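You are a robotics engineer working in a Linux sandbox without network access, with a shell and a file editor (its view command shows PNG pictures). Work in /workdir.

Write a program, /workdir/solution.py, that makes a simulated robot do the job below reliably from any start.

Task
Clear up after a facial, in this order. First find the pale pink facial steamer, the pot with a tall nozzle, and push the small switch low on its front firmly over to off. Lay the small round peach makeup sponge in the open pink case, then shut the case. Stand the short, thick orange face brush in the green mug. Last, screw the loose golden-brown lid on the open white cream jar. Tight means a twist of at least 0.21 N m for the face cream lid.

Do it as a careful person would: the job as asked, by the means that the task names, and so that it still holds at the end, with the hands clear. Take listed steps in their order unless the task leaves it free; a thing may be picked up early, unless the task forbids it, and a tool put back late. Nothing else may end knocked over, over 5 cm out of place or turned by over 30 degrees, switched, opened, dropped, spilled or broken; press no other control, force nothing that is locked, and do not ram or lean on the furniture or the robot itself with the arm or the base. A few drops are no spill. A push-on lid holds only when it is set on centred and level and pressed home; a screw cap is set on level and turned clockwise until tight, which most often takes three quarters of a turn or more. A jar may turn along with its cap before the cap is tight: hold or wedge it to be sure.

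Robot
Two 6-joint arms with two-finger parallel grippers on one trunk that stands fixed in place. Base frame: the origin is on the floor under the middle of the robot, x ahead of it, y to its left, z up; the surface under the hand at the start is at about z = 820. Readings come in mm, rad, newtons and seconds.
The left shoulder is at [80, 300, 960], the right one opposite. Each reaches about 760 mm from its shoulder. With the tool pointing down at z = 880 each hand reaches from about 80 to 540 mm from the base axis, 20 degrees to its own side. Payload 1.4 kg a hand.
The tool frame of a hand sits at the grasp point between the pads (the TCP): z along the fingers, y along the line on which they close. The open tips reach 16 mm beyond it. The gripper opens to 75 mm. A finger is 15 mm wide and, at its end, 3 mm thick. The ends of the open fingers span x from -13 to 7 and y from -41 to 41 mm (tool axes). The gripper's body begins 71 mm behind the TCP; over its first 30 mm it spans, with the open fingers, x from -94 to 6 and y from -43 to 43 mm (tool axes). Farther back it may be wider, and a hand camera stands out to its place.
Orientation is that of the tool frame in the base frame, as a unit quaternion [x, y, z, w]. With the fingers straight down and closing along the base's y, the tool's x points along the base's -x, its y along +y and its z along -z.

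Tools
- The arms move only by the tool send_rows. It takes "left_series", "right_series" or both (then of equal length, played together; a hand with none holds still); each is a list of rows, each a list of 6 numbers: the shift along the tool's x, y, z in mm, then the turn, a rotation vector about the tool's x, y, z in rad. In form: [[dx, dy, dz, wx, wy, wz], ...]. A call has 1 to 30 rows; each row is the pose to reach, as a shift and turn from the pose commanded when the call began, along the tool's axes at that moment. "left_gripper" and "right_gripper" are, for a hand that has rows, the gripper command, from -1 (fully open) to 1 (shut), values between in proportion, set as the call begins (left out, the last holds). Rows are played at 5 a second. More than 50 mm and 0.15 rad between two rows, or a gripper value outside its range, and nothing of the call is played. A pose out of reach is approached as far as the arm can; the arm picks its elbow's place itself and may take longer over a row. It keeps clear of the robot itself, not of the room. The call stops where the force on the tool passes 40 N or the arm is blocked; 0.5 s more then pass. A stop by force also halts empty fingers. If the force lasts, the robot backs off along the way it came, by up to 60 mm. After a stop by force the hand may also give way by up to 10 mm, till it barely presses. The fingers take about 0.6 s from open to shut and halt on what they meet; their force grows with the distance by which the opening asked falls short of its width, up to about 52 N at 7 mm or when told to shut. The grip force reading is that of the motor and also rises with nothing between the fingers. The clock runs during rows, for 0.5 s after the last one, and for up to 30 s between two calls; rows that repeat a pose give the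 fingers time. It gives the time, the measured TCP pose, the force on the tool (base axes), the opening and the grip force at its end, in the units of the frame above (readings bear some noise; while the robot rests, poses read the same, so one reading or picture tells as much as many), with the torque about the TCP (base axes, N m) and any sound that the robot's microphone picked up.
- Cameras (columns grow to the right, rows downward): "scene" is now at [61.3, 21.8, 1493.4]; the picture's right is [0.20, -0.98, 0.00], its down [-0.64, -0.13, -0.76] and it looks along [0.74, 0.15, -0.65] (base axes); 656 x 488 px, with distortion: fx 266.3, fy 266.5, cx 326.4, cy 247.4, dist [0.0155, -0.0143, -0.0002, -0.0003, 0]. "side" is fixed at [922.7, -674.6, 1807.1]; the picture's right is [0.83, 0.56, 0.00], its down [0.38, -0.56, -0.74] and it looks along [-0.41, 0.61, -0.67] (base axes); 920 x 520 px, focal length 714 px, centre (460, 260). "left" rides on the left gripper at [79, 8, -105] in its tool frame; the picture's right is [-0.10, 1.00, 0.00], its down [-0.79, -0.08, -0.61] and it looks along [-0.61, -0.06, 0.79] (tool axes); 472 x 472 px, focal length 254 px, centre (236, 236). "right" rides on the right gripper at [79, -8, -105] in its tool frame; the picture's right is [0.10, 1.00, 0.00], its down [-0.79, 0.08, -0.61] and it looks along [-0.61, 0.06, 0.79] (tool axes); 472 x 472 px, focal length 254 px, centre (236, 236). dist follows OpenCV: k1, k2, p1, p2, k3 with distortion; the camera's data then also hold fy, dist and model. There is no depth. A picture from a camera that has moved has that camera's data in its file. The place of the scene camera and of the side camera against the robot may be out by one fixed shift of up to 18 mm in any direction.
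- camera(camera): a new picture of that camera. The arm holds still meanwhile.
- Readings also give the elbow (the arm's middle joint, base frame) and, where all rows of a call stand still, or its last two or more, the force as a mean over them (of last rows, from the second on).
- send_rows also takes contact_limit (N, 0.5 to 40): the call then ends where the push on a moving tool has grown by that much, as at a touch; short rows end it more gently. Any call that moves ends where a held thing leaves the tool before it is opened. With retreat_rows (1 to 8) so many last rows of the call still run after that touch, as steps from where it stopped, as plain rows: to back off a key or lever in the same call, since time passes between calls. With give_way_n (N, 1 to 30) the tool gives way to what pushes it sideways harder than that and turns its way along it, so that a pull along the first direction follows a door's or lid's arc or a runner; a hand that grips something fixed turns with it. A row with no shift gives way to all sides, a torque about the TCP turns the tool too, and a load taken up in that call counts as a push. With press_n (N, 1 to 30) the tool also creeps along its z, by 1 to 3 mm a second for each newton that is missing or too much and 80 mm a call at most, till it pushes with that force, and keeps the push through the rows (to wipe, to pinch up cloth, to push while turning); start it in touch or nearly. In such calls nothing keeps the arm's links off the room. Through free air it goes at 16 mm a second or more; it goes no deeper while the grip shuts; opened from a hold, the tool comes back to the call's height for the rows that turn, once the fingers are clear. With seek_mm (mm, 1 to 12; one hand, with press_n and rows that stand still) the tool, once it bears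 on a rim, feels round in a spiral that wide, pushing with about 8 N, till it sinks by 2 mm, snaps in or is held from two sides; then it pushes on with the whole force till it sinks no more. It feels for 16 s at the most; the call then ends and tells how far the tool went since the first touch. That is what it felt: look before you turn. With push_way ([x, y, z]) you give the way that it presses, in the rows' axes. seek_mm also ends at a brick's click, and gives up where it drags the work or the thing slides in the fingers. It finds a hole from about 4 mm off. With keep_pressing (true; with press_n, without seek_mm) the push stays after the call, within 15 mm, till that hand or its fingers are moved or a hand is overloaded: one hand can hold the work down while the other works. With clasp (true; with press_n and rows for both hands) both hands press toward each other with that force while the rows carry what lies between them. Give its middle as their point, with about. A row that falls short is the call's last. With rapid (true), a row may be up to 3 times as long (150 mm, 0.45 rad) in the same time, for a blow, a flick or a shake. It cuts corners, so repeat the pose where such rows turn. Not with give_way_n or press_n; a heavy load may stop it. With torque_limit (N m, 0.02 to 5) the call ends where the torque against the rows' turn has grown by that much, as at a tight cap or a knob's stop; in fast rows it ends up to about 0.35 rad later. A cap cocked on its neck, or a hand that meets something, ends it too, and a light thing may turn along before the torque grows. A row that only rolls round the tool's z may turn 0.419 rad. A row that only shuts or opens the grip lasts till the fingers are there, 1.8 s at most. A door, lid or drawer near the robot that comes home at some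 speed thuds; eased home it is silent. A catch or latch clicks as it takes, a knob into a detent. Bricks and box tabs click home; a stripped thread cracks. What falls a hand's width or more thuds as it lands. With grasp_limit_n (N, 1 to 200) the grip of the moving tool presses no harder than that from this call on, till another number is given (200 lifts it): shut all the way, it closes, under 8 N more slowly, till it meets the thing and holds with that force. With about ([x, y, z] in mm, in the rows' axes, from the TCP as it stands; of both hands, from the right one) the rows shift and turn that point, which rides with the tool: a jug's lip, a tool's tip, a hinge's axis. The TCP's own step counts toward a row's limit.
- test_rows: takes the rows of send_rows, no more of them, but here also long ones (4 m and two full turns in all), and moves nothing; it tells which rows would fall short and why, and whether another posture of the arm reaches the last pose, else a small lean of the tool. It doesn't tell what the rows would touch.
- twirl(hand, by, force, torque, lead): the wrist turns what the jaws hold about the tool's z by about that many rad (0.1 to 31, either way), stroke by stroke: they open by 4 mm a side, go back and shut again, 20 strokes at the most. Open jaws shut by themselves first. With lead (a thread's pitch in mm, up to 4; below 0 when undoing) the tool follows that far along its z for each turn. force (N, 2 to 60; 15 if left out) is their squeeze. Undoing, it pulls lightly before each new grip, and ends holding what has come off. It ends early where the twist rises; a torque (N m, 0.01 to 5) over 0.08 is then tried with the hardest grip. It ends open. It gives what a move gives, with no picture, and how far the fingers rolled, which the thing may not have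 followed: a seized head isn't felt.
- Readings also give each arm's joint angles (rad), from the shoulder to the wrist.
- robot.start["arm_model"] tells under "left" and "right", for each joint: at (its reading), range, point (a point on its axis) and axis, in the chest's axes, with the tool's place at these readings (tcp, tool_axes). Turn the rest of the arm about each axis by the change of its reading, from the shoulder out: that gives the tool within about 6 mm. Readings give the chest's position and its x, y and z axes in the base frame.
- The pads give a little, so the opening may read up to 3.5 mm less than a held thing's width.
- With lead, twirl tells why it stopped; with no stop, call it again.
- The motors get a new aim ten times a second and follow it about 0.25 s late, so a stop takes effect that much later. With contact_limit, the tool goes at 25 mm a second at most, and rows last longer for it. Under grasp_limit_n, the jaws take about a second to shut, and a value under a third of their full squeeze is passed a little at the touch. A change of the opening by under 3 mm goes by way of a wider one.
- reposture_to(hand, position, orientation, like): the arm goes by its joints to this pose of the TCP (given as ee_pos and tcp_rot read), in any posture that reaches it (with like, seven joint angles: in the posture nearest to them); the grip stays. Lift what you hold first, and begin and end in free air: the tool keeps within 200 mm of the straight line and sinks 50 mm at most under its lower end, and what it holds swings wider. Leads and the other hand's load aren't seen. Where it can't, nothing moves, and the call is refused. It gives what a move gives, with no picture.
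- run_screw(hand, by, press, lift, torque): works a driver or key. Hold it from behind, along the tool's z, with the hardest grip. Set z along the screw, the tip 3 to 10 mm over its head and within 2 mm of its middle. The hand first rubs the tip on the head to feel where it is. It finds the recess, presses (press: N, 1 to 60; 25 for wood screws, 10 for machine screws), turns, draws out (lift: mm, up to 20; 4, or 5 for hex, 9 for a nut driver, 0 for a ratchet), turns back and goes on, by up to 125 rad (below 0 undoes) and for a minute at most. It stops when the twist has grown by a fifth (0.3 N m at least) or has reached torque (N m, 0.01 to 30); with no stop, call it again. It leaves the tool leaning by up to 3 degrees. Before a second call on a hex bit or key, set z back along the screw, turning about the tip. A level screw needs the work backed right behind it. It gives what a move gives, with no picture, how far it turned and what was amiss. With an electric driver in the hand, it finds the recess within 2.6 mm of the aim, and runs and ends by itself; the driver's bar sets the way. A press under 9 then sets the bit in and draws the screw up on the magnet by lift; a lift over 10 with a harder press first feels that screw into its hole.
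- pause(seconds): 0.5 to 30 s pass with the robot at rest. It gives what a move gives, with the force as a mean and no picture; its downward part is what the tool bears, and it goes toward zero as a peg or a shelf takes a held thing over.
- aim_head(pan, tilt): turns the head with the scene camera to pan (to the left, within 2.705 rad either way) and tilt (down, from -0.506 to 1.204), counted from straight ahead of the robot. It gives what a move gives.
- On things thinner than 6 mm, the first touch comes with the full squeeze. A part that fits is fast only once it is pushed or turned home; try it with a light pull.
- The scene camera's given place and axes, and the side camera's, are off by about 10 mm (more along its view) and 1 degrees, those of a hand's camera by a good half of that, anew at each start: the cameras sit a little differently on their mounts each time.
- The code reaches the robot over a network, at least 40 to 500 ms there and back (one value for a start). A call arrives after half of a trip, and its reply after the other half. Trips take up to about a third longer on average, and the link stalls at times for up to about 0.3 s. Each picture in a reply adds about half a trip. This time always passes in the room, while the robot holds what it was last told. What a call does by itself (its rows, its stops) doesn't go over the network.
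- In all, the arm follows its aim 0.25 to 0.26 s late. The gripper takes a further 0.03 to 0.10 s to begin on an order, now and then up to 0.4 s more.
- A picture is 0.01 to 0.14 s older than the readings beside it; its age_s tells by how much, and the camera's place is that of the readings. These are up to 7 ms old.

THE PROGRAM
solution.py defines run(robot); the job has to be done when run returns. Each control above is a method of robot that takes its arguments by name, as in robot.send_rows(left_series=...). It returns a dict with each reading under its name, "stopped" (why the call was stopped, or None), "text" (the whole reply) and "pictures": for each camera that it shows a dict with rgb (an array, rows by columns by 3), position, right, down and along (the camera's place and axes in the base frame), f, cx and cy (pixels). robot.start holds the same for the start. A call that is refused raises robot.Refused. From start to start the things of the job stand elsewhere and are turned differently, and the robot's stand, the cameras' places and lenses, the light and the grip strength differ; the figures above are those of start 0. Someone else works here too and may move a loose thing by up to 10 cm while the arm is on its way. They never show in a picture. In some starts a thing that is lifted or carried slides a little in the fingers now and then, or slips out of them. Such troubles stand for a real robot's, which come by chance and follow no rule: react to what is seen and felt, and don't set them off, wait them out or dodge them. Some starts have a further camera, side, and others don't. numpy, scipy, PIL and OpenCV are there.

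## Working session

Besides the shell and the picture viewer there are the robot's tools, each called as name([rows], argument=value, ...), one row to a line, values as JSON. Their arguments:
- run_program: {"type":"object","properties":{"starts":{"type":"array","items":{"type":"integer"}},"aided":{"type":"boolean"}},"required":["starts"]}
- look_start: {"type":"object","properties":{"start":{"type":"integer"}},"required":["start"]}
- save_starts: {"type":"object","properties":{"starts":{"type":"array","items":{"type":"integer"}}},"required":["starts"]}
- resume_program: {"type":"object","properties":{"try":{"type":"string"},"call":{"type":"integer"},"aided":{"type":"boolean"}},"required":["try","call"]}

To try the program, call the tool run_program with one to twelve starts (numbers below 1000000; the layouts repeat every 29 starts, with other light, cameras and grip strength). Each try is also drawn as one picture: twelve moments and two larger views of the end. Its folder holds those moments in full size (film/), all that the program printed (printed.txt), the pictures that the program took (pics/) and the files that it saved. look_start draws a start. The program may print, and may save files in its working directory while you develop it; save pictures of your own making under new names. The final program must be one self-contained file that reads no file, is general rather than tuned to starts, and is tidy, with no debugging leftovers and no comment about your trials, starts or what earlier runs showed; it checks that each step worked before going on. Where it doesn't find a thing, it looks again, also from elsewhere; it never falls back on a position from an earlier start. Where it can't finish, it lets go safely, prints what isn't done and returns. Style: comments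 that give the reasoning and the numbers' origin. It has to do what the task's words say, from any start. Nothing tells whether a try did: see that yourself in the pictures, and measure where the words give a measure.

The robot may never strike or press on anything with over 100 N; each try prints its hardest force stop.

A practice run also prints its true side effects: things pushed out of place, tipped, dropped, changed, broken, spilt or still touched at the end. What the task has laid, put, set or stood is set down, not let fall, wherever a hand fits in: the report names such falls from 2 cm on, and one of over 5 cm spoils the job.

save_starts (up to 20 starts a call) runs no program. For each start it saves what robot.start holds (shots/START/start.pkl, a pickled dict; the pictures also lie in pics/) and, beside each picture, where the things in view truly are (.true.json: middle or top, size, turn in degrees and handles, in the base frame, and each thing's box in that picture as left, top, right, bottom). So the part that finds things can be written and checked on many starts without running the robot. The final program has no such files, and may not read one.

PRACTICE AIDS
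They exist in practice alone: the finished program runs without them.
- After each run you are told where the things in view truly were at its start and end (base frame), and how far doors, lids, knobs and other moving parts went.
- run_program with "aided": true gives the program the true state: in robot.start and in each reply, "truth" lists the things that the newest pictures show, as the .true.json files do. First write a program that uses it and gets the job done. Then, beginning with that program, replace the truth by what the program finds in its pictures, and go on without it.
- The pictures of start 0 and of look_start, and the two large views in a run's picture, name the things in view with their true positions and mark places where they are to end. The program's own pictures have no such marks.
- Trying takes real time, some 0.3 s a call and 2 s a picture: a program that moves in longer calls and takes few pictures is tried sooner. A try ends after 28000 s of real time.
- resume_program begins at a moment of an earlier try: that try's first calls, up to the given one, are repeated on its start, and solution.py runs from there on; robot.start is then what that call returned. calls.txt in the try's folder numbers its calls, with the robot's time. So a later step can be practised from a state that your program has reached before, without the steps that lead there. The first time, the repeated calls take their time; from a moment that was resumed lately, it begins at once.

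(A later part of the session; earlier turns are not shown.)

View /workdir/v/ends.png

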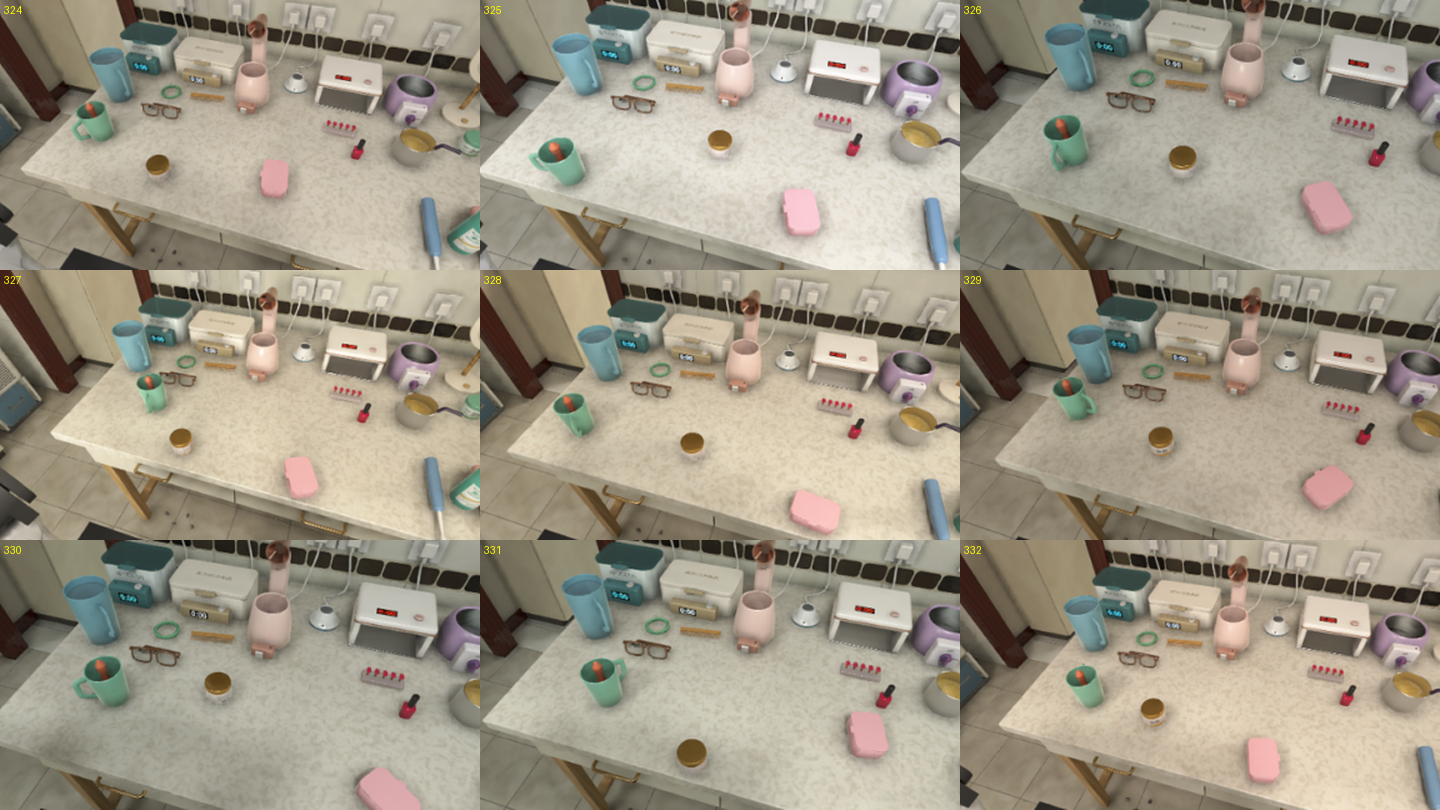

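run_program(starts=[333,334,335,336,337,338,339,340])

```text
start 333: the program ran to its end; ended at 440 s after 222 calls; force stops 0; side effects: none; picture: runs/046_start333/film.png
truly, at the start (base frame, mm): steamer switch middle [676.0, 165.0, 836.0], turned to 9.0 degrees (shut -9.0, open 9.0); makeup sponge middle [560.0, 30.0, 834.0]; travel soap case top [406.0, -160.0, 823.0], turned -37.0 degrees; travel soap case lid middle [430.0, -127.0, 892.0], turned to 100.0 degrees (shut 0.0, open 140.0); silicone face brush middle [473.0, 354.0, 879.0], turned 38.0 degrees; mint mug top [402.0, 469.0, 824.0], turned -172.0 degrees; face cream jar middle [561.0, 149.0, 843.0], turned 126.0 degrees; electric toothbrush middle [369.0, -380.0, 840.0], turned -90.0 degrees; mouthwash bottle middle [400.0, -450.0, 904.0], turned -90.0 degrees; travel soap case middle [406.0, -160.0, 838.0], turned -37.0 degrees; mouthwash cap middle [400.0, -450.0, 982.0], turned -90.0 degrees; tooth mug middle [387.0, 467.0, 869.0], turned -172.0 degrees; electric toothbrush middle [379.0, -495.0, 840.0], turned -90.0 degrees; nail polish cap middle [600.0, -200.0, 858.0], turned -90.0 degrees; nail polish bottle middle [600.0, -200.0, 837.0], turned -90.0 degrees; face cream lid middle [420.0, 90.0, 826.0], turned -90.0 degrees
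truly, at the end (base frame, mm): steamer switch middle [676.0, 165.0, 836.0], turned to -9.0 degrees (shut -9.0, open 9.0); makeup sponge middle [405.0, -161.0, 838.0]; travel soap case top [405.0, -161.0, 823.0], turned -36.0 degrees; travel soap case lid middle [405.0, -161.0, 859.0], turned to 0.1 degrees (shut 0.0, open 140.0); silicone face brush middle [403.0, 471.0, 883.0], turned 69.0 degrees; face cream jar middle [557.0, 152.0, 843.0], turned 125.0 degrees; mouthwash cap middle [400.0, -450.0, 982.0], turned -90.0 degrees; tooth mug middle [387.0, 467.0, 869.0], turned -172.0 degrees; mouthwash bottle middle [400.0, -450.0, 904.0], turned -90.0 degrees; toothbrush middle [400.0, -651.0, 827.0], turned -90.0 degrees; electric toothbrush middle [379.0, -495.0, 840.0], turned -90.0 degrees; hand soap bottle middle [470.0, -550.0, 886.0], turned -90.0 degrees; electric toothbrush middle [369.0, -380.0, 840.0], turned -90.0 degrees
truly, parts that move: steamer switch turns from -9 (shut) to 9 (open) degrees: 9 at the start, -9 to 9 on the way, -9 at the end; travel soap case lid turns from 0 (shut) to 140 (open) degrees: 100 at the start, 0.1 to 100 on the way, 0.1 at the end; left bench drawer slides from 0 (shut) to 400 (open) mm: 0 at the start, 0 to 0 on the way, 0 at the end; UV start key slides from 0 (shut) to 3 (open) mm: -0 at the start, -0 to -0 on the way, -0 at the end; steamer nozzle turns from 0 (shut) to 45 (open) degrees: -0 at the start, -0 to -0 on the way, -0 at the end; middle bench drawer slides from 0 (shut) to 400 (open) mm: 0 at the start, 0 to 0 on the way, 0 at the end; UV steriliser lid turns from 0 (shut) to 100 (open) degrees: -0 at the start, -0 to -0 on the way, -0 at the end; toothbrush key slides from 0 (shut) to 3 (open) mm: 0.3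 at the start, 0.3 to 0.3 on the way, 0.3 at the end
All done.  The lid bore a twist of 0.33 N m.

start 334: the program ran to its end; ended at 403 s after 218 calls; force stops 0; side effects: none; picture: runs/046_start334/film.png
truly, at the start (base frame, mm): steamer switch middle [726.0, 215.0, 836.0], turned to 9.0 degrees (shut -9.0, open 9.0); makeup sponge middle [610.0, 80.0, 834.0]; travel soap case top [445.0, -91.0, 823.0], turned -79.0 degrees; travel soap case lid middle [485.0, -83.0, 892.0], turned to 100.0 degrees (shut 0.0, open 140.0); silicone face brush middle [429.0, 401.0, 879.0], turned 69.0 degrees; face cream jar middle [613.0, 222.0, 843.0], turned 106.0 degrees; electric toothbrush middle [419.0, -330.0, 840.0], turned -90.0 degrees; mouthwash bottle middle [450.0, -400.0, 904.0], turned -90.0 degrees; electric toothbrush middle [429.0, -445.0, 840.0], turned -90.0 degrees; face cream lid middle [470.0, 140.0, 826.0], turned -90.0 degrees; travel soap case middle [445.0, -91.0, 838.0], turned -79.0 degrees; hand soap bottle middle [520.0, -500.0, 886.0], turned -90.0 degrees; hand soap pump middle [509.0, -500.0, 975.0], slid to -0.0 (shut 0.0, open 12.0); tooth mug middle [450.0, 570.0, 869.0], turned 94.0 degrees; nail polish cap middle [650.0, -150.0, 858.0], turned -90.0 degrees; nail polish bottle middle [650.0, -150.0, 837.0], turned -90.0 degrees
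truly, at the end (base frame, mm): steamer switch middle [726.0, 215.0, 836.0], turned to -9.0 degrees (shut -9.0, open 9.0); makeup sponge middle [449.0, -91.0, 838.0]; travel soap case top [444.0, -91.0, 823.0], turned -79.0 degrees; travel soap case lid middle [444.0, -91.0, 859.0], turned to 0.0 degrees (shut 0.0, open 140.0); silicone face brush middle [451.0, 554.0, 883.0], turned 59.0 degrees; mint mug top [451.0, 554.0, 824.0], turned 94.0 degrees; face cream jar middle [611.0, 224.0, 843.0], turned 95.0 degrees; tooth mug middle [450.0, 570.0, 869.0], turned 94.0 degrees; mouthwash cap middle [450.0, -400.0, 982.0], turned -90.0 degrees; mouthwash bottle middle [450.0, -400.0, 904.0], turned -90.0 degrees; toothbrush middle [450.0, -601.0, 827.0], turned -90.0 degrees; hand soap pump middle [509.0, -500.0, 975.0], slid to -0.0 (shut 0.0, open 12.0)
truly, parts that move: steamer switch turns from -9 (shut) to 9 (open) degrees: 9 at the start, -9 to 9 on the way, -9 at the end; travel soap case lid turns from 0 (shut) to 140 (open) degrees: 100 at the start, 0 to 100 on the way, 0 at the end; hand soap pump slides from 0 (shut) to 12 (open) mm: -0 at the start, -0 to -0 on the way, -0 at the end; left bench drawer slides from 0 (shut) to 400 (open) mm: 0 at the start, 0 to 0 on the way, 0 at the end; steamer nozzle turns from 0 (shut) to 45 (open) degrees: -0 at the start, -0 to -0 on the way, -0 at the end; UV start key slides from 0 (shut) to 3 (open) mm: -0 at the start, -0 to -0 on the way, -0 at the end; middle bench drawer slides from 0 (shut) to 400 (open) mm: 0 at the start, 0 to 0 on the way, 0 at the end; ultrasonic start key slides from 0 (shut) to 3 (open) mm: -0 at the start, -0 to -0 on the way, -0 at the end
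All done.  The lid bore a twist of 0.30 N m.

start 335: the program ran to its end; ended at 360 s after 189 calls; force stops 0; side effects: none; picture: runs/046_start335/film.png
truly, at the start (base frame, mm): steamer switch middle [726.0, 165.0, 836.0], turned to 9.0 degrees (shut -9.0, open 9.0); makeup sponge middle [610.0, 30.0, 834.0]; travel soap case top [544.0, -143.0, 823.0], turned -39.0 degrees; travel soap case lid middle [570.0, -111.0, 892.0], turned to 100.0 degrees (shut 0.0, open 140.0); silicone face brush middle [526.0, 281.0, 879.0], turned 25.0 degrees; mint mug top [518.0, 470.0, 824.0], turned -61.0 degrees; face cream jar middle [402.0, 223.0, 843.0], turned 107.0 degrees; electric toothbrush middle [419.0, -380.0, 840.0], turned -90.0 degrees; mouthwash bottle middle [450.0, -450.0, 904.0], turned -90.0 degrees; mouthwash cap middle [450.0, -450.0, 982.0], turned -90.0 degrees; tooth mug middle [526.0, 456.0, 869.0], turned -61.0 degrees; electric toothbrush middle [429.0, -495.0, 840.0], turned -90.0 degrees; travel soap case middle [544.0, -143.0, 838.0], turned -39.0 degrees; face cream lid middle [470.0, 90.0, 826.0], turned -90.0 degrees; folded glasses middle [650.0, 420.0, 841.0], turned -85.0 degrees; nail polish cap middle [650.0, -200.0, 858.0], turned -90.0 degrees
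truly, at the end (base frame, mm): steamer switch middle [726.0, 165.0, 836.0], turned to -9.0 degrees (shut -9.0, open 9.0); makeup sponge middle [542.0, -145.0, 838.0]; travel soap case top [542.0, -146.0, 823.0], turned -39.0 degrees; travel soap case lid middle [542.0, -146.0, 859.0], turned to -0.0 degrees (shut 0.0, open 140.0); silicone face brush middle [518.0, 471.0, 883.0], turned 55.0 degrees; mint mug top [518.0, 470.0, 824.0], turned -61.0 degrees; face cream jar middle [399.0, 215.0, 843.0], turned 99.0 degrees; mouthwash cap middle [450.0, -450.0, 982.0], turned -90.0 degrees; mouthwash bottle middle [450.0, -450.0, 904.0], turned -90.0 degrees; toothbrush middle [450.0, -651.0, 827.0], turned -90.0 degrees
truly, parts that move: steamer switch turns from -9 (shut) to 9 (open) degrees: 9 at the start, -9 to 9 on the way, -9 at the end; travel soap case lid turns from 0 (shut) to 140 (open) degrees: 100 at the start, -0 to 100 on the way, -0 at the end; hand soap pump slides from 0 (shut) to 12 (open) mm: -0 at the start, -0 to -0 on the way, -0 at the end; left bench drawer slides from 0 (shut) to 400 (open) mm: 0 at the start, 0 to 0 on the way, 0 at the end; middle bench drawer slides from 0 (shut) to 400 (open) mm: 0 at the start, 0 to 0 on the way, 0 at the end; steamer nozzle turns from 0 (shut) to 45 (open) degrees: -0 at the start, -0 to -0 on the way, -0 at the end; UV start key slides from 0 (shut) to 3 (open) mm: -0 at the start, -0 to -0 on the way, -0 at the end; ultrasonic start key slides from 0 (shut) to 3 (open) mm: -0 at the start, -0 to -0 on the way, -0 at the end
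All done.  The lid bore a twist of 0.34 N m.

start 336: the program ran to its end; ended at 441 s after 206 calls; force stops 0; side effects: none; picture: runs/046_start336/film.png
truly, at the start (base frame, mm): steamer switch middle [726.0, 165.0, 836.0], turned to 9.0 degrees (shut -9.0, open 9.0); makeup sponge middle [610.0, 30.0, 834.0]; travel soap case top [427.0, -85.0, 823.0], turned -81.0 degrees; travel soap case lid middle [467.0, -79.0, 892.0], turned to 100.0 degrees (shut 0.0, open 140.0); silicone face brush middle [421.0, 385.0, 879.0], turned -37.0 degrees; mint mug top [433.0, 535.0, 824.0], turned 43.0 degrees; face cream jar middle [564.0, 126.0, 843.0], turned -99.0 degrees; electric toothbrush middle [419.0, -380.0, 840.0], turned -90.0 degrees; mouthwash bottle middle [450.0, -450.0, 904.0], turned -90.0 degrees; electric toothbrush middle [429.0, -495.0, 840.0], turned -90.0 degrees; travel soap case middle [427.0, -85.0, 838.0], turned -81.0 degrees; face cream lid middle [470.0, 90.0, 826.0], turned -90.0 degrees; tooth mug middle [444.0, 546.0, 869.0], turned 43.0 degrees; nail polish cap middle [650.0, -200.0, 858.0], turned -90.0 degrees; folded glasses middle [650.0, 420.0, 841.0], turned -85.0 degrees; nail polish bottle middle [650.0, -200.0, 837.0], turned -90.0 degrees
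truly, at the end (base frame, mm): steamer switch middle [726.0, 165.0, 836.0], turned to -9.0 degrees (shut -9.0, open 9.0); makeup sponge middle [428.0, -83.0, 838.0]; travel soap case top [426.0, -85.0, 823.0], turned -81.0 degrees; travel soap case lid middle [426.0, -85.0, 859.0], turned to 0.0 degrees (shut 0.0, open 140.0); silicone face brush middle [435.0, 536.0, 883.0], turned 3.0 degrees; mint mug top [433.0, 535.0, 824.0], turned 43.0 degrees; face cream jar middle [558.0, 123.0, 843.0], turned -101.0 degrees; mouthwash cap middle [450.0, -450.0, 982.0], turned -90.0 degrees; tooth mug middle [444.0, 546.0, 869.0], turned 43.0 degrees; mouthwash bottle middle [450.0, -450.0, 904.0], turned -90.0 degrees; hand soap pump middle [509.0, -550.0, 975.0], slid to -0.0 (shut 0.0, open 12.0); toothbrush middle [450.0, -651.0, 827.0], turned -90.0 degrees
truly, parts that move: steamer switch turns from -9 (shut) to 9 (open) degrees: 9 at the start, -9 to 9 on the way, -9 at the end; travel soap case lid turns from 0 (shut) to 140 (open) degrees: 100 at the start, 0 to 100 on the way, 0 at the end; hand soap pump slides from 0 (shut) to 12 (open) mm: -0 at the start, -0 to -0 on the way, -0 at the end; left bench drawer slides from 0 (shut) to 400 (open) mm: 0 at the start, 0 to 0 on the way, 0 at the end; steamer nozzle turns from 0 (shut) to 45 (open) degrees: -0 at the start, -0 to -0 on the way, -0 at the end; middle bench drawer slides from 0 (shut) to 400 (open) mm: 0 at the start, 0 to 0 on the way, 0 at the end; UV start key slides from 0 (shut) to 3 (open) mm: -0 at the start, -0 to -0 on the way, -0 at the end; ultrasonic start key slides from 0 (shut) to 3 (open) mm: -0 at the start, -0 to -0 on the way, -0 at the end
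All done.  The lid bore a twist of 0.31 N m.

start 337: the program ran to its end; ended at 403 s after 218 calls; force stops 0; side effects: none; picture: runs/046_start337/film.png
truly, at the start (base frame, mm): steamer switch middle [726.0, 165.0, 836.0], turned to 9.0 degrees (shut -9.0, open 9.0); makeup sponge middle [610.0, 30.0, 834.0]; travel soap case top [516.0, -146.0, 823.0], turned -121.0 degrees; travel soap case lid middle [551.0, -167.0, 892.0], turned to 100.0 degrees (shut 0.0, open 140.0); silicone face brush middle [545.0, 227.0, 879.0], turned -44.0 degrees; mint mug top [422.0, 460.0, 824.0], turned -5.0 degrees; face cream jar middle [489.0, 348.0, 843.0], turned 101.0 degrees; electric toothbrush middle [419.0, -380.0, 840.0], turned -90.0 degrees; mouthwash bottle middle [450.0, -450.0, 904.0], turned -90.0 degrees; tooth mug middle [438.0, 459.0, 869.0], turned -5.0 degrees; mouthwash cap middle [450.0, -450.0, 982.0], turned -90.0 degrees; travel soap case middle [516.0, -146.0, 838.0], turned -121.0 degrees; electric toothbrush middle [429.0, -495.0, 840.0], turned -90.0 degrees; face cream lid middle [470.0, 90.0, 826.0], turned -90.0 degrees; nail polish cap middle [650.0, -200.0, 858.0], turned -90.0 degrees; folded glasses middle [650.0, 420.0, 841.0], turned -85.0 degrees
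truly, at the end (base frame, mm): steamer switch middle [726.0, 165.0, 836.0], turned to -9.0 degrees (shut -9.0, open 9.0); makeup sponge middle [515.0, -147.0, 838.0]; travel soap case top [514.0, -145.0, 823.0], turned -122.0 degrees; travel soap case lid middle [514.0, -145.0, 859.0], turned to -0.0 degrees (shut 0.0, open 140.0); silicone face brush middle [420.0, 460.0, 883.0], turned -4.0 degrees; mint mug top [422.0, 460.0, 824.0], turned -5.0 degrees; face cream jar middle [487.0, 344.0, 843.0], turned 95.0 degrees; mouthwash cap middle [450.0, -450.0, 982.0], turned -90.0 degrees; tooth mug middle [438.0, 459.0, 869.0], turned -5.0 degrees; mouthwash bottle middle [450.0, -450.0, 904.0], turned -90.0 degrees; hand soap pump middle [509.0, -550.0, 975.0], slid to -0.0 (shut 0.0, open 12.0); toothbrush middle [450.0, -651.0, 827.0], turned -90.0 degrees
truly, parts that move: steamer switch turns from -9 (shut) to 9 (open) degrees: 9 at the start, -9 to 9 on the way, -9 at the end; travel soap case lid turns from 0 (shut) to 140 (open) degrees: 100 at the start, -0 to 100 on the way, -0 at the end; hand soap pump slides from 0 (shut) to 12 (open) mm: -0 at the start, -0 to -0 on the way, -0 at the end; left bench drawer slides from 0 (shut) to 400 (open) mm: 0 at the start, 0 to 0 on the way, 0 at the end; UV start key slides from 0 (shut) to 3 (open) mm: -0 at the start, -0 to -0 on the way, -0 at the end; steamer nozzle turns from 0 (shut) to 45 (open) degrees: -0 at the start, -0 to -0 on the way, -0 at the end; middle bench drawer slides from 0 (shut) to 400 (open) mm: 0 at the start, 0 to 0 on the way, 0 at the end
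All done.  The lid bore a twist of 0.32 N m.

start 338: the program ran to its end; ended at 443 s after 215 calls; force stops 0; side effects: none; picture: runs/046_start338/film.png
truly, at the start (base frame, mm): steamer switch middle [726.0, 165.0, 836.0], turned to 9.0 degrees (shut -9.0, open 9.0); makeup sponge middle [610.0, 30.0, 834.0]; travel soap case top [538.0, -119.0, 823.0], turned -131.0 degrees; travel soap case lid middle [569.0, -146.0, 892.0], turned to 100.0 degrees (shut 0.0, open 140.0); silicone face brush middle [477.0, 322.0, 879.0], turned -87.0 degrees; mint mug top [448.0, 498.0, 824.0], turned -150.0 degrees; face cream jar middle [382.0, 226.0, 843.0], turned 120.0 degrees; electric toothbrush middle [419.0, -380.0, 840.0], turned -90.0 degrees; mouthwash bottle middle [450.0, -450.0, 904.0], turned -90.0 degrees; mouthwash cap middle [450.0, -450.0, 982.0], turned -90.0 degrees; tooth mug middle [434.0, 490.0, 869.0], turned -150.0 degrees; electric toothbrush middle [429.0, -495.0, 840.0], turned -90.0 degrees; face cream lid middle [470.0, 90.0, 826.0], turned -90.0 degrees; travel soap case middle [538.0, -119.0, 838.0], turned -131.0 degrees; nail polish cap middle [650.0, -200.0, 858.0], turned -90.0 degrees; folded glasses middle [650.0, 420.0, 841.0], turned -85.0 degrees
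truly, at the end (base frame, mm): steamer switch middle [726.0, 165.0, 836.0], turned to -9.0 degrees (shut -9.0, open 9.0); makeup sponge middle [535.0, -115.0, 838.0]; travel soap case top [537.0, -114.0, 823.0], turned -132.0 degrees; travel soap case lid middle [537.0, -113.0, 859.0], turned to -0.0 degrees (shut 0.0, open 140.0); silicone face brush middle [450.0, 497.0, 883.0], turned -35.0 degrees; mint mug top [448.0, 498.0, 824.0], turned -150.0 degrees; face cream jar middle [387.0, 220.0, 843.0], turned 27.0 degrees; mouthwash cap middle [450.0, -450.0, 982.0], turned -90.0 degrees; mouthwash bottle middle [450.0, -450.0, 904.0], turned -90.0 degrees; tooth mug middle [434.0, 490.0, 869.0], turned -150.0 degrees; toothbrush middle [450.0, -651.0, 827.0], turned -90.0 degrees; electric toothbrush middle [429.0, -495.0, 840.0], turned -90.0 degrees; hand soap bottle middle [520.0, -550.0, 886.0], turned -90.0 degrees
truly, parts that move: steamer switch turns from -9 (shut) to 9 (open) degrees: 9 at the start, -9 to 9 on the way, -9 at the end; travel soap case lid turns from 0 (shut) to 140 (open) degrees: 100 at the start, -0 to 100 on the way, -0 at the end; left bench drawer slides from 0 (shut) to 400 (open) mm: 0 at the start, 0 to 0 on the way, 0 at the end; middle bench drawer slides from 0 (shut) to 400 (open) mm: 0 at the start, 0 to 0 on the way, 0 at the end; steamer nozzle turns from 0 (shut) to 45 (open) degrees: -0 at the start, -0 to -0 on the way, -0 at the end; UV start key slides from 0 (shut) to 3 (open) mm: -0 at the start, -0 to -0 on the way, -0 at the end; ultrasonic start key slides from 0 (shut) to 3 (open) mm: -0 at the start, -0 to -0 on the way, -0 at the end
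All done.  The lid bore a twist of 0.33 N m.

start 339: the program ran to its end; ended at 248 s after 97 calls; force stops 0; side effects: none; picture: runs/046_start339/film.png
truly, at the start (base frame, mm): steamer switch middle [726.0, 165.0, 836.0], turned to 9.0 degrees (shut -9.0, open 9.0); makeup sponge middle [610.0, 30.0, 834.0]; travel soap case top [436.0, -146.0, 823.0], turned 149.0 degrees; travel soap case lid middle [415.0, -181.0, 892.0], turned to 100.0 degrees (shut 0.0, open 140.0); silicone face brush middle [473.0, 306.0, 879.0], turned -63.0 degrees; mint mug top [459.0, 448.0, 824.0], turned -14.0 degrees; face cream jar middle [599.0, 156.0, 843.0], turned 158.0 degrees; electric toothbrush middle [419.0, -380.0, 840.0], turned -90.0 degrees; mouthwash bottle middle [450.0, -450.0, 904.0], turned -90.0 degrees; tooth mug middle [474.0, 444.0, 869.0], turned -14.0 degrees; travel soap case middle [436.0, -146.0, 838.0], turned 149.0 degrees; mouthwash cap middle [450.0, -450.0, 982.0], turned -90.0 degrees; electric toothbrush middle [429.0, -495.0, 840.0], turned -90.0 degrees; face cream lid middle [470.0, 90.0, 826.0], turned -90.0 degrees; nail polish cap middle [650.0, -200.0, 858.0], turned -90.0 degrees; folded glasses middle [650.0, 420.0, 841.0], turned -85.0 degrees
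truly, at the end (base frame, mm): steamer switch middle [726.0, 165.0, 836.0], turned to 9.0 degrees (shut -9.0, open 9.0); makeup sponge middle [610.0, 30.0, 834.0]; travel soap case top [436.0, -146.0, 823.0], turned 149.0 degrees; travel soap case lid middle [415.0, -181.0, 892.0], turned to 100.0 degrees (shut 0.0, open 140.0); silicone face brush middle [473.0, 306.0, 879.0], turned -63.0 degrees; face cream jar middle [599.0, 156.0, 843.0], turned 158.0 degrees; face cream lid middle [470.0, 90.0, 826.0], turned -90.0 degrees; facial steamer middle [814.0, 160.0, 927.0], turned -90.0 degrees; comb middle [765.0, 310.0, 822.0], turned -82.0 degrees; steamer nozzle middle [856.0, 160.0, 1056.0], turned to -0.0 degrees (shut 0.0, open 45.0); folded glasses middle [650.0, 420.0, 841.0], turned -85.0 degrees; UV start key middle [842.0, 305.0, 865.0], slid to -0.0 (shut 0.0, open 3.0); tooth mug middle [474.0, 444.0, 869.0], turned -14.0 degrees; jade bangle middle [755.0, 440.0, 825.0], turned -90.0 degrees; gel nail tip middle [740.0, -107.0, 849.0], turned -90.0 degrees; mouthwash cap middle [450.0, -450.0, 982.0], turned -90.0 degrees
truly, parts that move: steamer switch turns from -9 (shut) to 9 (open) degrees: 9 at the start, 9 to 9 on the way, 9 at the end; travel soap case lid turns from 0 (shut) to 140 (open) degrees: 100 at the start, 100 to 100 on the way, 100 at the end; hand soap pump slides from 0 (shut) to 12 (open) mm: -0 at the start, -0 to -0 on the way, -0 at the end; left bench drawer slides from 0 (shut) to 400 (open) mm: 0 at the start, 0 to 0 on the way, 0 at the end; steamer nozzle turns from 0 (shut) to 45 (open) degrees: -0 at the start, -0 to -0 on the way, -0 at the end; UV start key slides from 0 (shut) to 3 (open) mm: -0 at the start, -0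 to -0 on the way, -0 at the end
Not done: switch the steamer off; lay the sponge in the case; shut the case; stand the brush in the mug; screw the lid tight on the jar; draw the hands clear.  Stopped because the switch is not where it was expected.

start 340: the program ran to its end; ended at 392 s after 216 calls; force stops 0; side effects: none; picture: runs/046_start340/film.png
truly, at the start (base frame, mm): steamer switch middle [726.0, 165.0, 836.0], turned to 9.0 degrees (shut -9.0, open 9.0); makeup sponge middle [610.0, 30.0, 834.0]; travel soap case top [608.0, -79.0, 823.0], turned -140.0 degrees; travel soap case lid middle [634.0, -110.0, 892.0], turned to 100.0 degrees (shut 0.0, open 140.0); silicone face brush middle [553.0, 193.0, 879.0], turned 16.0 degrees; mint mug top [540.0, 557.0, 824.0], turned -162.0 degrees; face cream jar middle [426.0, 186.0, 843.0], turned 92.0 degrees; electric toothbrush middle [419.0, -380.0, 840.0], turned -90.0 degrees; mouthwash bottle middle [450.0, -450.0, 904.0], turned -90.0 degrees; mouthwash cap middle [450.0, -450.0, 982.0], turned -90.0 degrees; electric toothbrush middle [429.0, -495.0, 840.0], turned -90.0 degrees; face cream lid middle [470.0, 90.0, 826.0], turned -90.0 degrees; folded glasses middle [650.0, 420.0, 841.0], turned -85.0 degrees; nail polish cap middle [650.0, -200.0, 858.0], turned -90.0 degrees; hand soap bottle middle [520.0, -550.0, 886.0], turned -90.0 degrees; nail polish bottle middle [650.0, -200.0, 837.0], turned -90.0 degrees
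truly, at the end (base frame, mm): steamer switch middle [726.0, 165.0, 836.0], turned to -9.0 degrees (shut -9.0, open 9.0); makeup sponge middle [609.0, -82.0, 838.0]; travel soap case top [607.0, -78.0, 823.0], turned -141.0 degrees; travel soap case lid middle [607.0, -77.0, 859.0], turned to -0.0 degrees (shut 0.0, open 140.0); silicone face brush middle [540.0, 558.0, 883.0], turned 56.0 degrees; mint mug top [540.0, 557.0, 824.0], turned -162.0 degrees; face cream jar middle [414.0, 188.0, 843.0], turned 88.0 degrees; mouthwash cap middle [450.0, -450.0, 982.0], turned -90.0 degrees; mouthwash bottle middle [450.0, -450.0, 904.0], turned -90.0 degrees; toothbrush middle [450.0, -651.0, 827.0], turned -90.0 degrees
truly, parts that move: steamer switch turns from -9 (shut) to 9 (open) degrees: 9 at the start, -9 to 9 on the way, -9 at the end; travel soap case lid turns from 0 (shut) to 140 (open) degrees: 100 at the start, -0 to 100 on the way, -0 at the end; left bench drawer slides from 0 (shut) to 400 (open) mm: 0 at the start, 0 to 0 on the way, 0 at the end; ultrasonic start key slides from 0 (shut) to 3 (open) mm: -0 at the start, -0 to -0 on the way, -0 at the end; steamer nozzle turns from 0 (shut) to 45 (open) degrees: -0 at the start, -0 to -0 on the way, -0 at the end; UV start key slides from 0 (shut) to 3 (open) mm: -0 at the start, -0 to -0 on the way, -0 at the end; middle bench drawer slides from 0 (shut) to 400 (open) mm: 0 at the start, 0 to 0 on the way, 0 at the end; ultrasonic cleaner lid turns from 0 (shut) to 100 (open) degrees: -0 at the start, -0 to -0 on the way, -0 at the end
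All done.  The lid bore a twist of 0.30 N m.
```

```bash
cd /workdir; md5sum solution.py; ls runs/046_start339 runs/046_start339/pics | head -100; cat runs/046_start339/printed.txt; cat runs/046_start339/calls.txt | head -120
```

```text
ac60450a9453f5164005659cec553ccb  solution.py
runs/046_start339:
calls.txt
film
film.png
pics
printed.txt
solution.py

runs/046_start339/pics:
000_left.json
000_left.png
000_right.json
000_right.png
000_scene.json
000_scene.png
000_side.json
000_side.png
011_scene.json
011_scene.png
015_left.json
015_left.png
022_scene.json
022_scene.png
026_left.json
026_left.png
033_scene.json
033_scene.png
037_left.json
037_left.png
040_left.json
040_left.png
046_scene.json
046_scene.png
050_left.json
050_left.png
057_scene.json
057_scene.png
061_left.json
061_left.png
068_scene.json
068_scene.png
072_left.json
072_left.png
075_left.json
075_left.png
082_scene.json
082_scene.png
086_left.json
086_left.png
092_scene.json
092_scene.png
095_left.json
095_left.png
102_scene.json
102_scene.png
105_left.json
105_left.png
111_scene.json
111_scene.png
114_left.json
114_left.png
120_scene.json
120_scene.png
123_left.json
123_left.png
Not done: switch the steamer off; lay the sponge in the case; shut the case; stand the brush in the mug; screw the lid tight on the jar; draw the hands clear.  Stopped because the switch is not where it was expected.
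1 2.1 s send_rows
2 4.3 s send_rows
3 5.8 s aim_head
4 7.7 s send_rows
5 12.3 s send_rows
6 14.2 s send_rows
7 18.8 s send_rows
8 19.0 s camera
9 26.1 s send_rows
10 28.7 s send_rows
11 28.9 s camera
12 31.0 s send_rows
13 32.2 s aim_head
14 34.9 s send_rows
15 39.4 s send_rows
16 39.7 s camera
17 45.0 s send_rows
18 47.5 s send_rows
19 47.8 s camera
20 49.8 s send_rows
21 51.0 s aim_head
22 53.5 s send_rows
23 58.1 s send_rows
24 58.3 s camera
25 63.5 s send_rows
26 66.1 s send_rows
27 66.3 s camera
28 70.3 s send_rows
29 70.6 s camera
30 73.7 s send_rows
31 75.1 s aim_head
32 78.0 s send_rows
33 82.6 s send_rows
34 82.9 s camera
35 89.5 s send_rows
36 92.5 s send_rows
37 92.8 s camera
38 95.8 s send_rows
39 97.0 s aim_head
40 100.2 s send_rows
41 104.8 s send_rows
42 105.0 s camera
43 111.5 s send_rows
44 114.5 s send_rows
45 114.7 s camera
46 117.9 s send_rows
47 119.1 s aim_head
48 122.0 s send_rows
49 126.6 s send_rows
50 126.8 s camera
51 133.4 s send_rows
52 136.4 s send_rows
53 136.7 s camera
54 139.8 s send_rows
55 142.5 s send_rows
56 142.7 s camera
57 144.5 s send_rows
58 145.7 s aim_head
59 149.0 s send_rows
60 153.6 s send_rows
61 153.8 s camera
62 160.9 s send_rows
63 164.4 s send_rows
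64 164.7 s camera
65 166.6 s send_rows
66 167.8 s aim_head
67 171.2 s send_rows
68 175.7 s send_rows
69 176.0 s camera
70 181.5 s send_rows
71 185.1 s send_rows
72 185.3 s camera
73 187.3 s send_rows
74 188.5 s aim_head
75 191.8 s send_rows
76 196.4 s send_rows
77 196.6 s camera
78 202.0 s send_rows
79 205.4 s send_rows
80 205.7 s camera
81 207.5 s send_rows
82 208.8 s aim_head
83 212.1 s send_rows
84 216.6 s send_rows
85 216.9 s camera
86 222.4 s send_rows
87 226.0 s send_rows
88 226.2 s camera
89 228.0 s send_rows
90 229.2 s aim_head
91 232.6 s send_rows
92 237.1 s send_rows
93 237.3 s camera
94 242.6 s send_rows
95 246.1 s send_rows
96 246.4 s camera
97 248.3 s send_rows
```

```bash
cd /workdir; wc -l src/*; cat src/h_bench.py src/l_job.py
```

```text
  136 src/a_geom.py
   79 src/b_shapes.py
  102 src/c_view.py
  263 src/d_find.py
   97 src/e_belief.py
  197 src/f_arm.py
  147 src/g_room.py
  253 src/h_bench.py
  156 src/i_hands.py
  219 src/j_steps.py
  213 src/k_lid.py
   60 src/l_job.py
 1922 total
# ------------------------------------------------------------------------------------------- the place of work

OPEN = 75.0
SCENE_SPREAD = np.array([10, 10, 14, 1.2 * DEG, 1.2 * DEG, 1.2 * DEG])  # from the brief
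HELD_FREEDOM = np.array([6, 6, 6, 0.06, 0.06, 0.06, 0.001])  # how far a thing may slide and swing in the fingers
Hold = namedtuple("Hold", "height pad width squeeze least most")
THINGS = ("switch", "sponge", "case", "brush", "mug", "lid", "jar")
# For each thing that is carried: the height on it at which it is gripped, the point of the pads (tool x, y, z)
# that is put there, the jaws' opening on the way in, their squeeze, and the openings that mean a hold.
# At 3 N the sponge squashes to about 40 mm; the brush's head is 21 mm thick, its belly 31; the lid is 60 across.
HOLDS = {
    "sponge": Hold(15.0, [0, 0, 7], 72, 3, 12, 56),
    "brush": Hold(98.0, [-4, 0, 2], 50, 25, 10, 33),
    "lid": Hold(7.0, [-1, 0, 11.5], OPEN, 35, 53, 63),
}


class Grip:
    """A thing in the hand.  Its pose is kept as if the hand were still at `frame`, where it took the thing."""

    def __init__(self, name, pose, frame):
        self.name, self.pose, self.frame, self.least = name, pose, frame, HOLDS[name].least

    def in_tool(self, points):
        return (points - self.frame[0]) @ self.frame[1]

    def point(self, height):
        return self.in_tool(place([0, 0, height], self.pose))

    def axis(self):
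        return attitude(self.pose)[:, 2] @ self.frame[1]

    def refit(self, pose, eye):
        """Take a new fit.  The squashed sponge fools it in size and tilt, so for that only a sideways slide counts."""
        if self.name == "sponge":
            was = middle("sponge", self.pose)
            slid, ray = middle("sponge", pose) - was, unit(was - eye)
            slid -= ray * (slid @ ray)
            pose = self.pose + np.append(slid * (norm(slid) > 3), np.zeros(4))
        self.pose = pose

    def cloud(self):
        points = self.in_tool(np.vstack(shape(self.name, self.pose))[::5])
        return np.column_stack([points, np.zeros(len(points))])


class Bench:
    """The two arms and what is known of the things."""

    def __init__(self, robot):
        self.robot, self.belief = robot, Belief()
        self.arms = [Arm(robot, side, self.belief) for side in ("left", "right")]
        self.belief.put("scene", np.zeros(6), SCENE_SPREAD)
        self.known = set()  # things that stand on the counter by themselves, at a place that is known
        self.put_away, self.parked = set(), set()
        self.view, self.seen = None, set()  # the last picture, and what was found in it
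        self.tries, self.front, self.homes = 0, None, {}
        self.twists, self.twist = [], 0.0  # the lid's high twists step by step, and the one that it was left at

    def __getitem__(self, name):
        return self.belief[name]

    def obstacles(self, *but):
        return [solid for name in self.known - set(but) for solid in solids(name, self[name])]

    # Looking

    def cover(self, view, name):
        """The pixels in which a thing can't show, for the gripper or a nearer thing."""
        def depth(thing):
            return norm(middle(thing, self[thing]) - view.eye[0])

        mask = np.zeros_like(view.blind)
        for other in self.known - {name}:
            ahead = ((np.vstack(shape(other, self[other])) - view.eye[0]) @ view.eye[1][:, 2]).min() > 10
            if name in self.known and ahead and depth(other) < depth(name):
                for hull in hulls(view, other, self[other]):
                    paint(mask, hull)
        return grown(mask, 2) | view.blind

    def spot(self, view, name, wanted):
        """A sighting of a thing at its known place, or as far from it as someone may have shoved it."""
        if not wanted and unit(view.eye[0] - self[name][:3])[2] < 0.35:
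            return None  # seen from under 20 degrees, its distance hangs on a pixel
        hidden = self.cover(view, name)
        shown = view.shows(view.project(np.vstack(shape(name, self[name]))), hidden).mean()
        hinges = self[name][6:]
        if name == "case" and self.belief.spread(name)[6] > 0.5:  # its lid may stand anywhere within its travel
            hinges = np.arange(0, 141, 28) * DEG
        sighting = max((find(view, name, np.append(self[name][:6], hinge), 45, hidden)
                        for hinge in hinges if shown > 0.25), key=merit, default=None)
        if (wanted or shown > 0.8) and merit(sighting) < 1.5:  # a poor match; a shove may be 100 mm long
            other = find(view, name, self[name], 150, hidden, turned=wanted, support=0.6)
            if merit(other) > merit(sighting) + 0.1:
                sighting = other
                if norm(other.pose[3:6] - self[name][3:6]) > 0.6:
                    self.enter(name, other.pose)
        return sighting

    def learn(self, view, camera, eye_of, wanted, lost):
        """Match a picture against all that should show in it.  Returns the names of the things that were seen.

        `lost` things are looked for everywhere, and with each failed try a poorer match will do.
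        """
        sightings = [self.spot(view, name, name in wanted) for name in sorted(self.known)]
        for name in lost:
            hinge = self[name][6] if name in self.belief else {"case": 100 * DEG, "switch": ROCKER}.get(name, 0)
            near = np.array([520, 180, self.resting(name), 0, 0, 0, hinge])  # the circle covers the work's whole area
            sightings.append(find(view, name, near, 520, view.blind, turned=True, support=0.7 - 0.05 * self.tries))
            if sightings[-1]:
                self.enter(name, sightings[-1].pose)
        sightings = [s for s in sightings if s]
        sure = {s.name for s in sightings if s.name in wanted or merit(s) > 1.6}
        sightings = self.belief.absorb(camera, eye_of, sightings, sure)
        view.eye, self.view = eye_of(self[camera]), view
        return {s.name for s in sightings}

    def resting(self, name):
        """The height on which a thing stands."""
        return TABLE + SUNK * (name == "lid" and "jar" in self.put_away)

    def enter(self, name, pose):
        """Take note of a thing that has been found."""
        down = lying(pose)
        self.belief.put(name, [*pose[:2], self.resting(name) + 15.5 * down, 0, 92 * DEG * down, *pose[5:]],
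                        ON_COUNTER + np.array([0, 0, 3, 0, 0.05, 0, 0]) * down)
        self.known.add(name)

    def overview(self, lost=()):
        """Look with the head's camera, the arms out of its way."""
        for arm in self.arms:
            self.park(arm)
        view = View(self.robot.camera(camera="scene")["pictures"]["scene"])
        position, axes = view.eye

        def eye_of(errors):
            return position + errors[:3], axes @ rot(errors[3:])

        view.eye = eye_of(self["scene"])
        view.balance([])
        self.front = lambda: counter_edge(view, eye_of(self["scene"]))  # it gains from what is learnt later
        return self.learn(view, "scene", eye_of, (), lost)

    def look(self, arm, *wanted, lost=()):
        """Look with a hand's camera.  A held thing is measured too, and counts as seen only if it is still there."""
        view, seen, grip = arm.view(), set(), arm.held
        if grip:
            view.eye = arm.eye(self[arm.side], grip.frame)
            # The pads keep it centred and square to their closing line; it can slide and swing between them.
            sighting = find(view, grip.name, grip.pose, 40, view.blind, freedom=HELD_FREEDOM)
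            if sighting:
                seen = {grip.name}
                grip.refit(sighting.pose, view.eye[0])
            mask = np.zeros_like(view.blind)
            for hull in hulls(view, grip.name, grip.pose):
                paint(mask, hull)
            view.blind, view.eye = view.blind | grown(mask, 3), arm.eye(self[arm.side])
        self.seen = seen | self.learn(view, arm.side, arm.eye, wanted, lost)
        arm.surveyed |= {name for name in self.seen - seen if norm(self[name][:3] - view.eye[0]) < 360}
        return self.seen

    # Moving about

    def posture(self, arm, swing, radius=300.0, height=1030.0):
        """A raised posture, drawn in, with the arm's plane swung away from straight ahead to its own side."""
        azimuth = math.copysign(swing, arm.chain.foot[1])
        return np.append((arm.chain.foot + radius * heading(azimuth))[:2], height), tool_axes(azimuth, 12 * DEG)

    def park(self, arm):
        if arm not in self.parked:
            self.travel(arm, *self.posture(arm, 0))
            arm.follow([arm.angles(), arm.chain.solve(*self.posture(arm, 85 * DEG, 255))])
            self.parked.add(arm)

    def travel(self, arm, p, R, width=None):
        """Go to a pose by the lowest way that keeps clear of the things.  Only one arm is out at a time."""
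        if arm in self.parked:
            for other in self.arms:
                self.park(other)
            arm.follow([arm.angles(), arm.chain.solve(*self.posture(arm, 0))])
            self.parked.remove(arm)
        load, obstacles = arm.held and arm.held.cloud(), self.obstacles()

        def room(q):  # the counter counts as 35 mm higher, for low clutter that isn't looked for
            return gaps(arm, *arm.chain.pose(q), max(arm.width, width or 0), obstacles, load, TABLE + 35)

        def raised(p, R):
            inward = unit((arm.chain.foot - p) * [1, 1, 0])
            for height in (0, 35, 70, 110, 160):
                spots = p + height * (UP + np.outer([0, 0.3, 0.6, 1, 1.5], inward))
                reached = arm.reaches(spots, np.tile(R, (len(spots), 1, 1))) | (height == 0)
                if reached.any():
                    yield height, arm.chain.solve(spots[reached.argmax()], R)

        ups, downs = list(raised(*arm.pose())), list(raised(p, R))
        start, end = ups[0][1], downs[0][1]
        first, last = room(np.array([start, end])) - 3
        ways = sorted(((h0 + h1, [start, a, b, end]) for h0, a in ups for h1, b in downs), key=lambda way: way[0])
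        for demand in (1.0, 0.5, 0.2):
            for _, corners in ways:
                q = polyline(corners, 0.04)
                track = arm.chain.pose(q)[0][:, None]
                # 30 mm of room are asked for, but less near the ends, which may lie close to things.
                need = np.minimum(first + 0.25 * norm(track - track[0]), last + 0.25 * norm(track - p))
                if (room(q) >= np.minimum(need, demand * np.minimum(need, 30))).all():
                    return arm.follow(corners, (0.7 if arm.held else 1.0) * (0.5 + demand / 2), width=width)
        raise Trouble("there is no clear way for the hand")

    def inspect(self, point, distance=130.0, arms=None):
        """Bring a hand to where its camera looks down on a point, and return that arm."""
        leans, rolls, spans = grid(np.arange(-10, 61, 10) * DEG, np.arange(-90, 91, 30) * DEG, [0, 40, 80])
        plans = []
        for arm in arms or self.arms:
            R = tool_axes(math.atan2(*(point - arm.chain.foot)[1::-1]), leans, rolls)
            cost = 2 * leans ** 2 + 0.3 * rolls ** 2 + spans / 60 + 0.7 * (arm in self.parked)
            least = 20 if arm.surveyed else 45  # an arm that has seen nothing yet may be 25 mm off its readings
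            plans.append(plan_contact(arm, point - (distance + spans[:, None]) * R[:, :, 2], R, np.zeros((len(R), 3)),
                                      cost, OPEN, self.obstacles(), least, least + 20, target=point))
        plan = min(plans, key=lambda plan: plan.cost)
        if plan.cost == np.inf:
            raise Trouble("there is no place to look from")
        self.travel(plan.arm, plan.p, plan.R, None if plan.arm.held else OPEN)
        return plan.arm

    def survey(self, arm, *names):
        """Look from above at those things that an arm has not yet seen from near by."""
        for name in names:
            if name in self.known and name not in arm.surveyed:
                if name not in self.look(self.inspect(self[name][:3], 170, [arm]), name):
                    raise Lost(name)
                arm.surveyed.add(name)

    def search(self, *names):
        """Look for those things whose places are not known.  Returns what is still missing.

        The head looks in two directions, and then a hand's camera goes over the counter in overlapping patches.
        """
        def missing():
            return [name for name in names if name not in self.known]

        for pan, tilt in ((0.3, 0.9), (0.0, 0.75)):
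            if missing():
                self.robot.aim_head(pan=pan, tilt=tilt)
                self.belief.fade("scene", 0.7, 0.7 * SCENE_SPREAD)  # part of its error turns with the head
                self.overview(lost=[name for name in THINGS if name not in self.known | self.put_away])
        for x, y in ((520, 200), (480, 420), (660, 200), (500, 0), (400, 200), (620, 400), (620, -30), (480, -200)):
            if missing():
                self.look(self.inspect(np.array([x, y, TABLE]), 200), lost=missing())
        return missing()

    def need(self, *names):
        for name in self.search(*names):
            raise Lost(name)
# ----------------------------------------------------------------------------------------------------- the job

def prepare(bench):
    """Find all the things, and have the left hand's camera place them: the head's is up to 25 mm out."""
    if not bench.tries:
        for arm in bench.arms:  # a hand may start right beside a thing, so it first goes up
            arm.view(bench.robot.start)
            arm.line(arm.pose()[0] + [-30, 0, 120], tool_axes(0.0, 10 * DEG), 30)
    bench.search(*THINGS)
    for name in ("mug", "brush", "jar", "lid", "case", "sponge"):
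        if name in bench.known and norm(bench[name][:2] - bench.arms[0].chain.foot[:2]) < 660:  # within its reach
            bench.survey(bench.arms[0], name)


def withdraw(bench):
    for arm in bench.arms:
        bench.park(arm)


STEPS = (("switch the steamer off", switch_off), ("lay the sponge in the case", stow_sponge),
         ("shut the case", shut_case), ("stand the brush in the mug", stand_brush),
         ("screw the lid tight on the jar", screw_lid), ("draw the hands clear", withdraw))


def back_off(bench, trouble):
    """After a mishap: set down what is held, draw the hand away, and forget the place that proved wrong."""
    if isinstance(trouble, Lost):
        bench.known.discard(trouble.name)
    for arm in set(bench.arms) - bench.parked:
        if arm.held:
            set_down(bench, arm, arm.pose()[0])
        else:
            arm.shift(40 * unit(0.5 * UP - arm.pose()[1][:, 2]))
        arm.rebase()


def attempt(bench, step):
    """Try a step up to six times.  Returns what went wrong the last time, or None if it is done."""
    last, mishaps = None, (Trouble, bench.robot.Refused, ValueError, cv2.error)  # the last two: a fit gone astray
    for bench.tries in range(6):
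        try:
            if last:
                back_off(bench, last)
            return step(bench)
        except mishaps as trouble:
            last = trouble
    with suppress(*mishaps):
        back_off(bench, last)
    return last


def run(robot):
    bench = Bench(robot)
    attempt(bench, prepare)
    for index, (_, step) in enumerate(STEPS):
        trouble = attempt(bench, step)
        if trouble:
            print(f"Not done: {'; '.join(words for words, _ in STEPS[index:])}.  Stopped because {trouble}.")
            return
    print(f"All done.  The lid bore a twist of {bench.twist:.2f} N m.")
```

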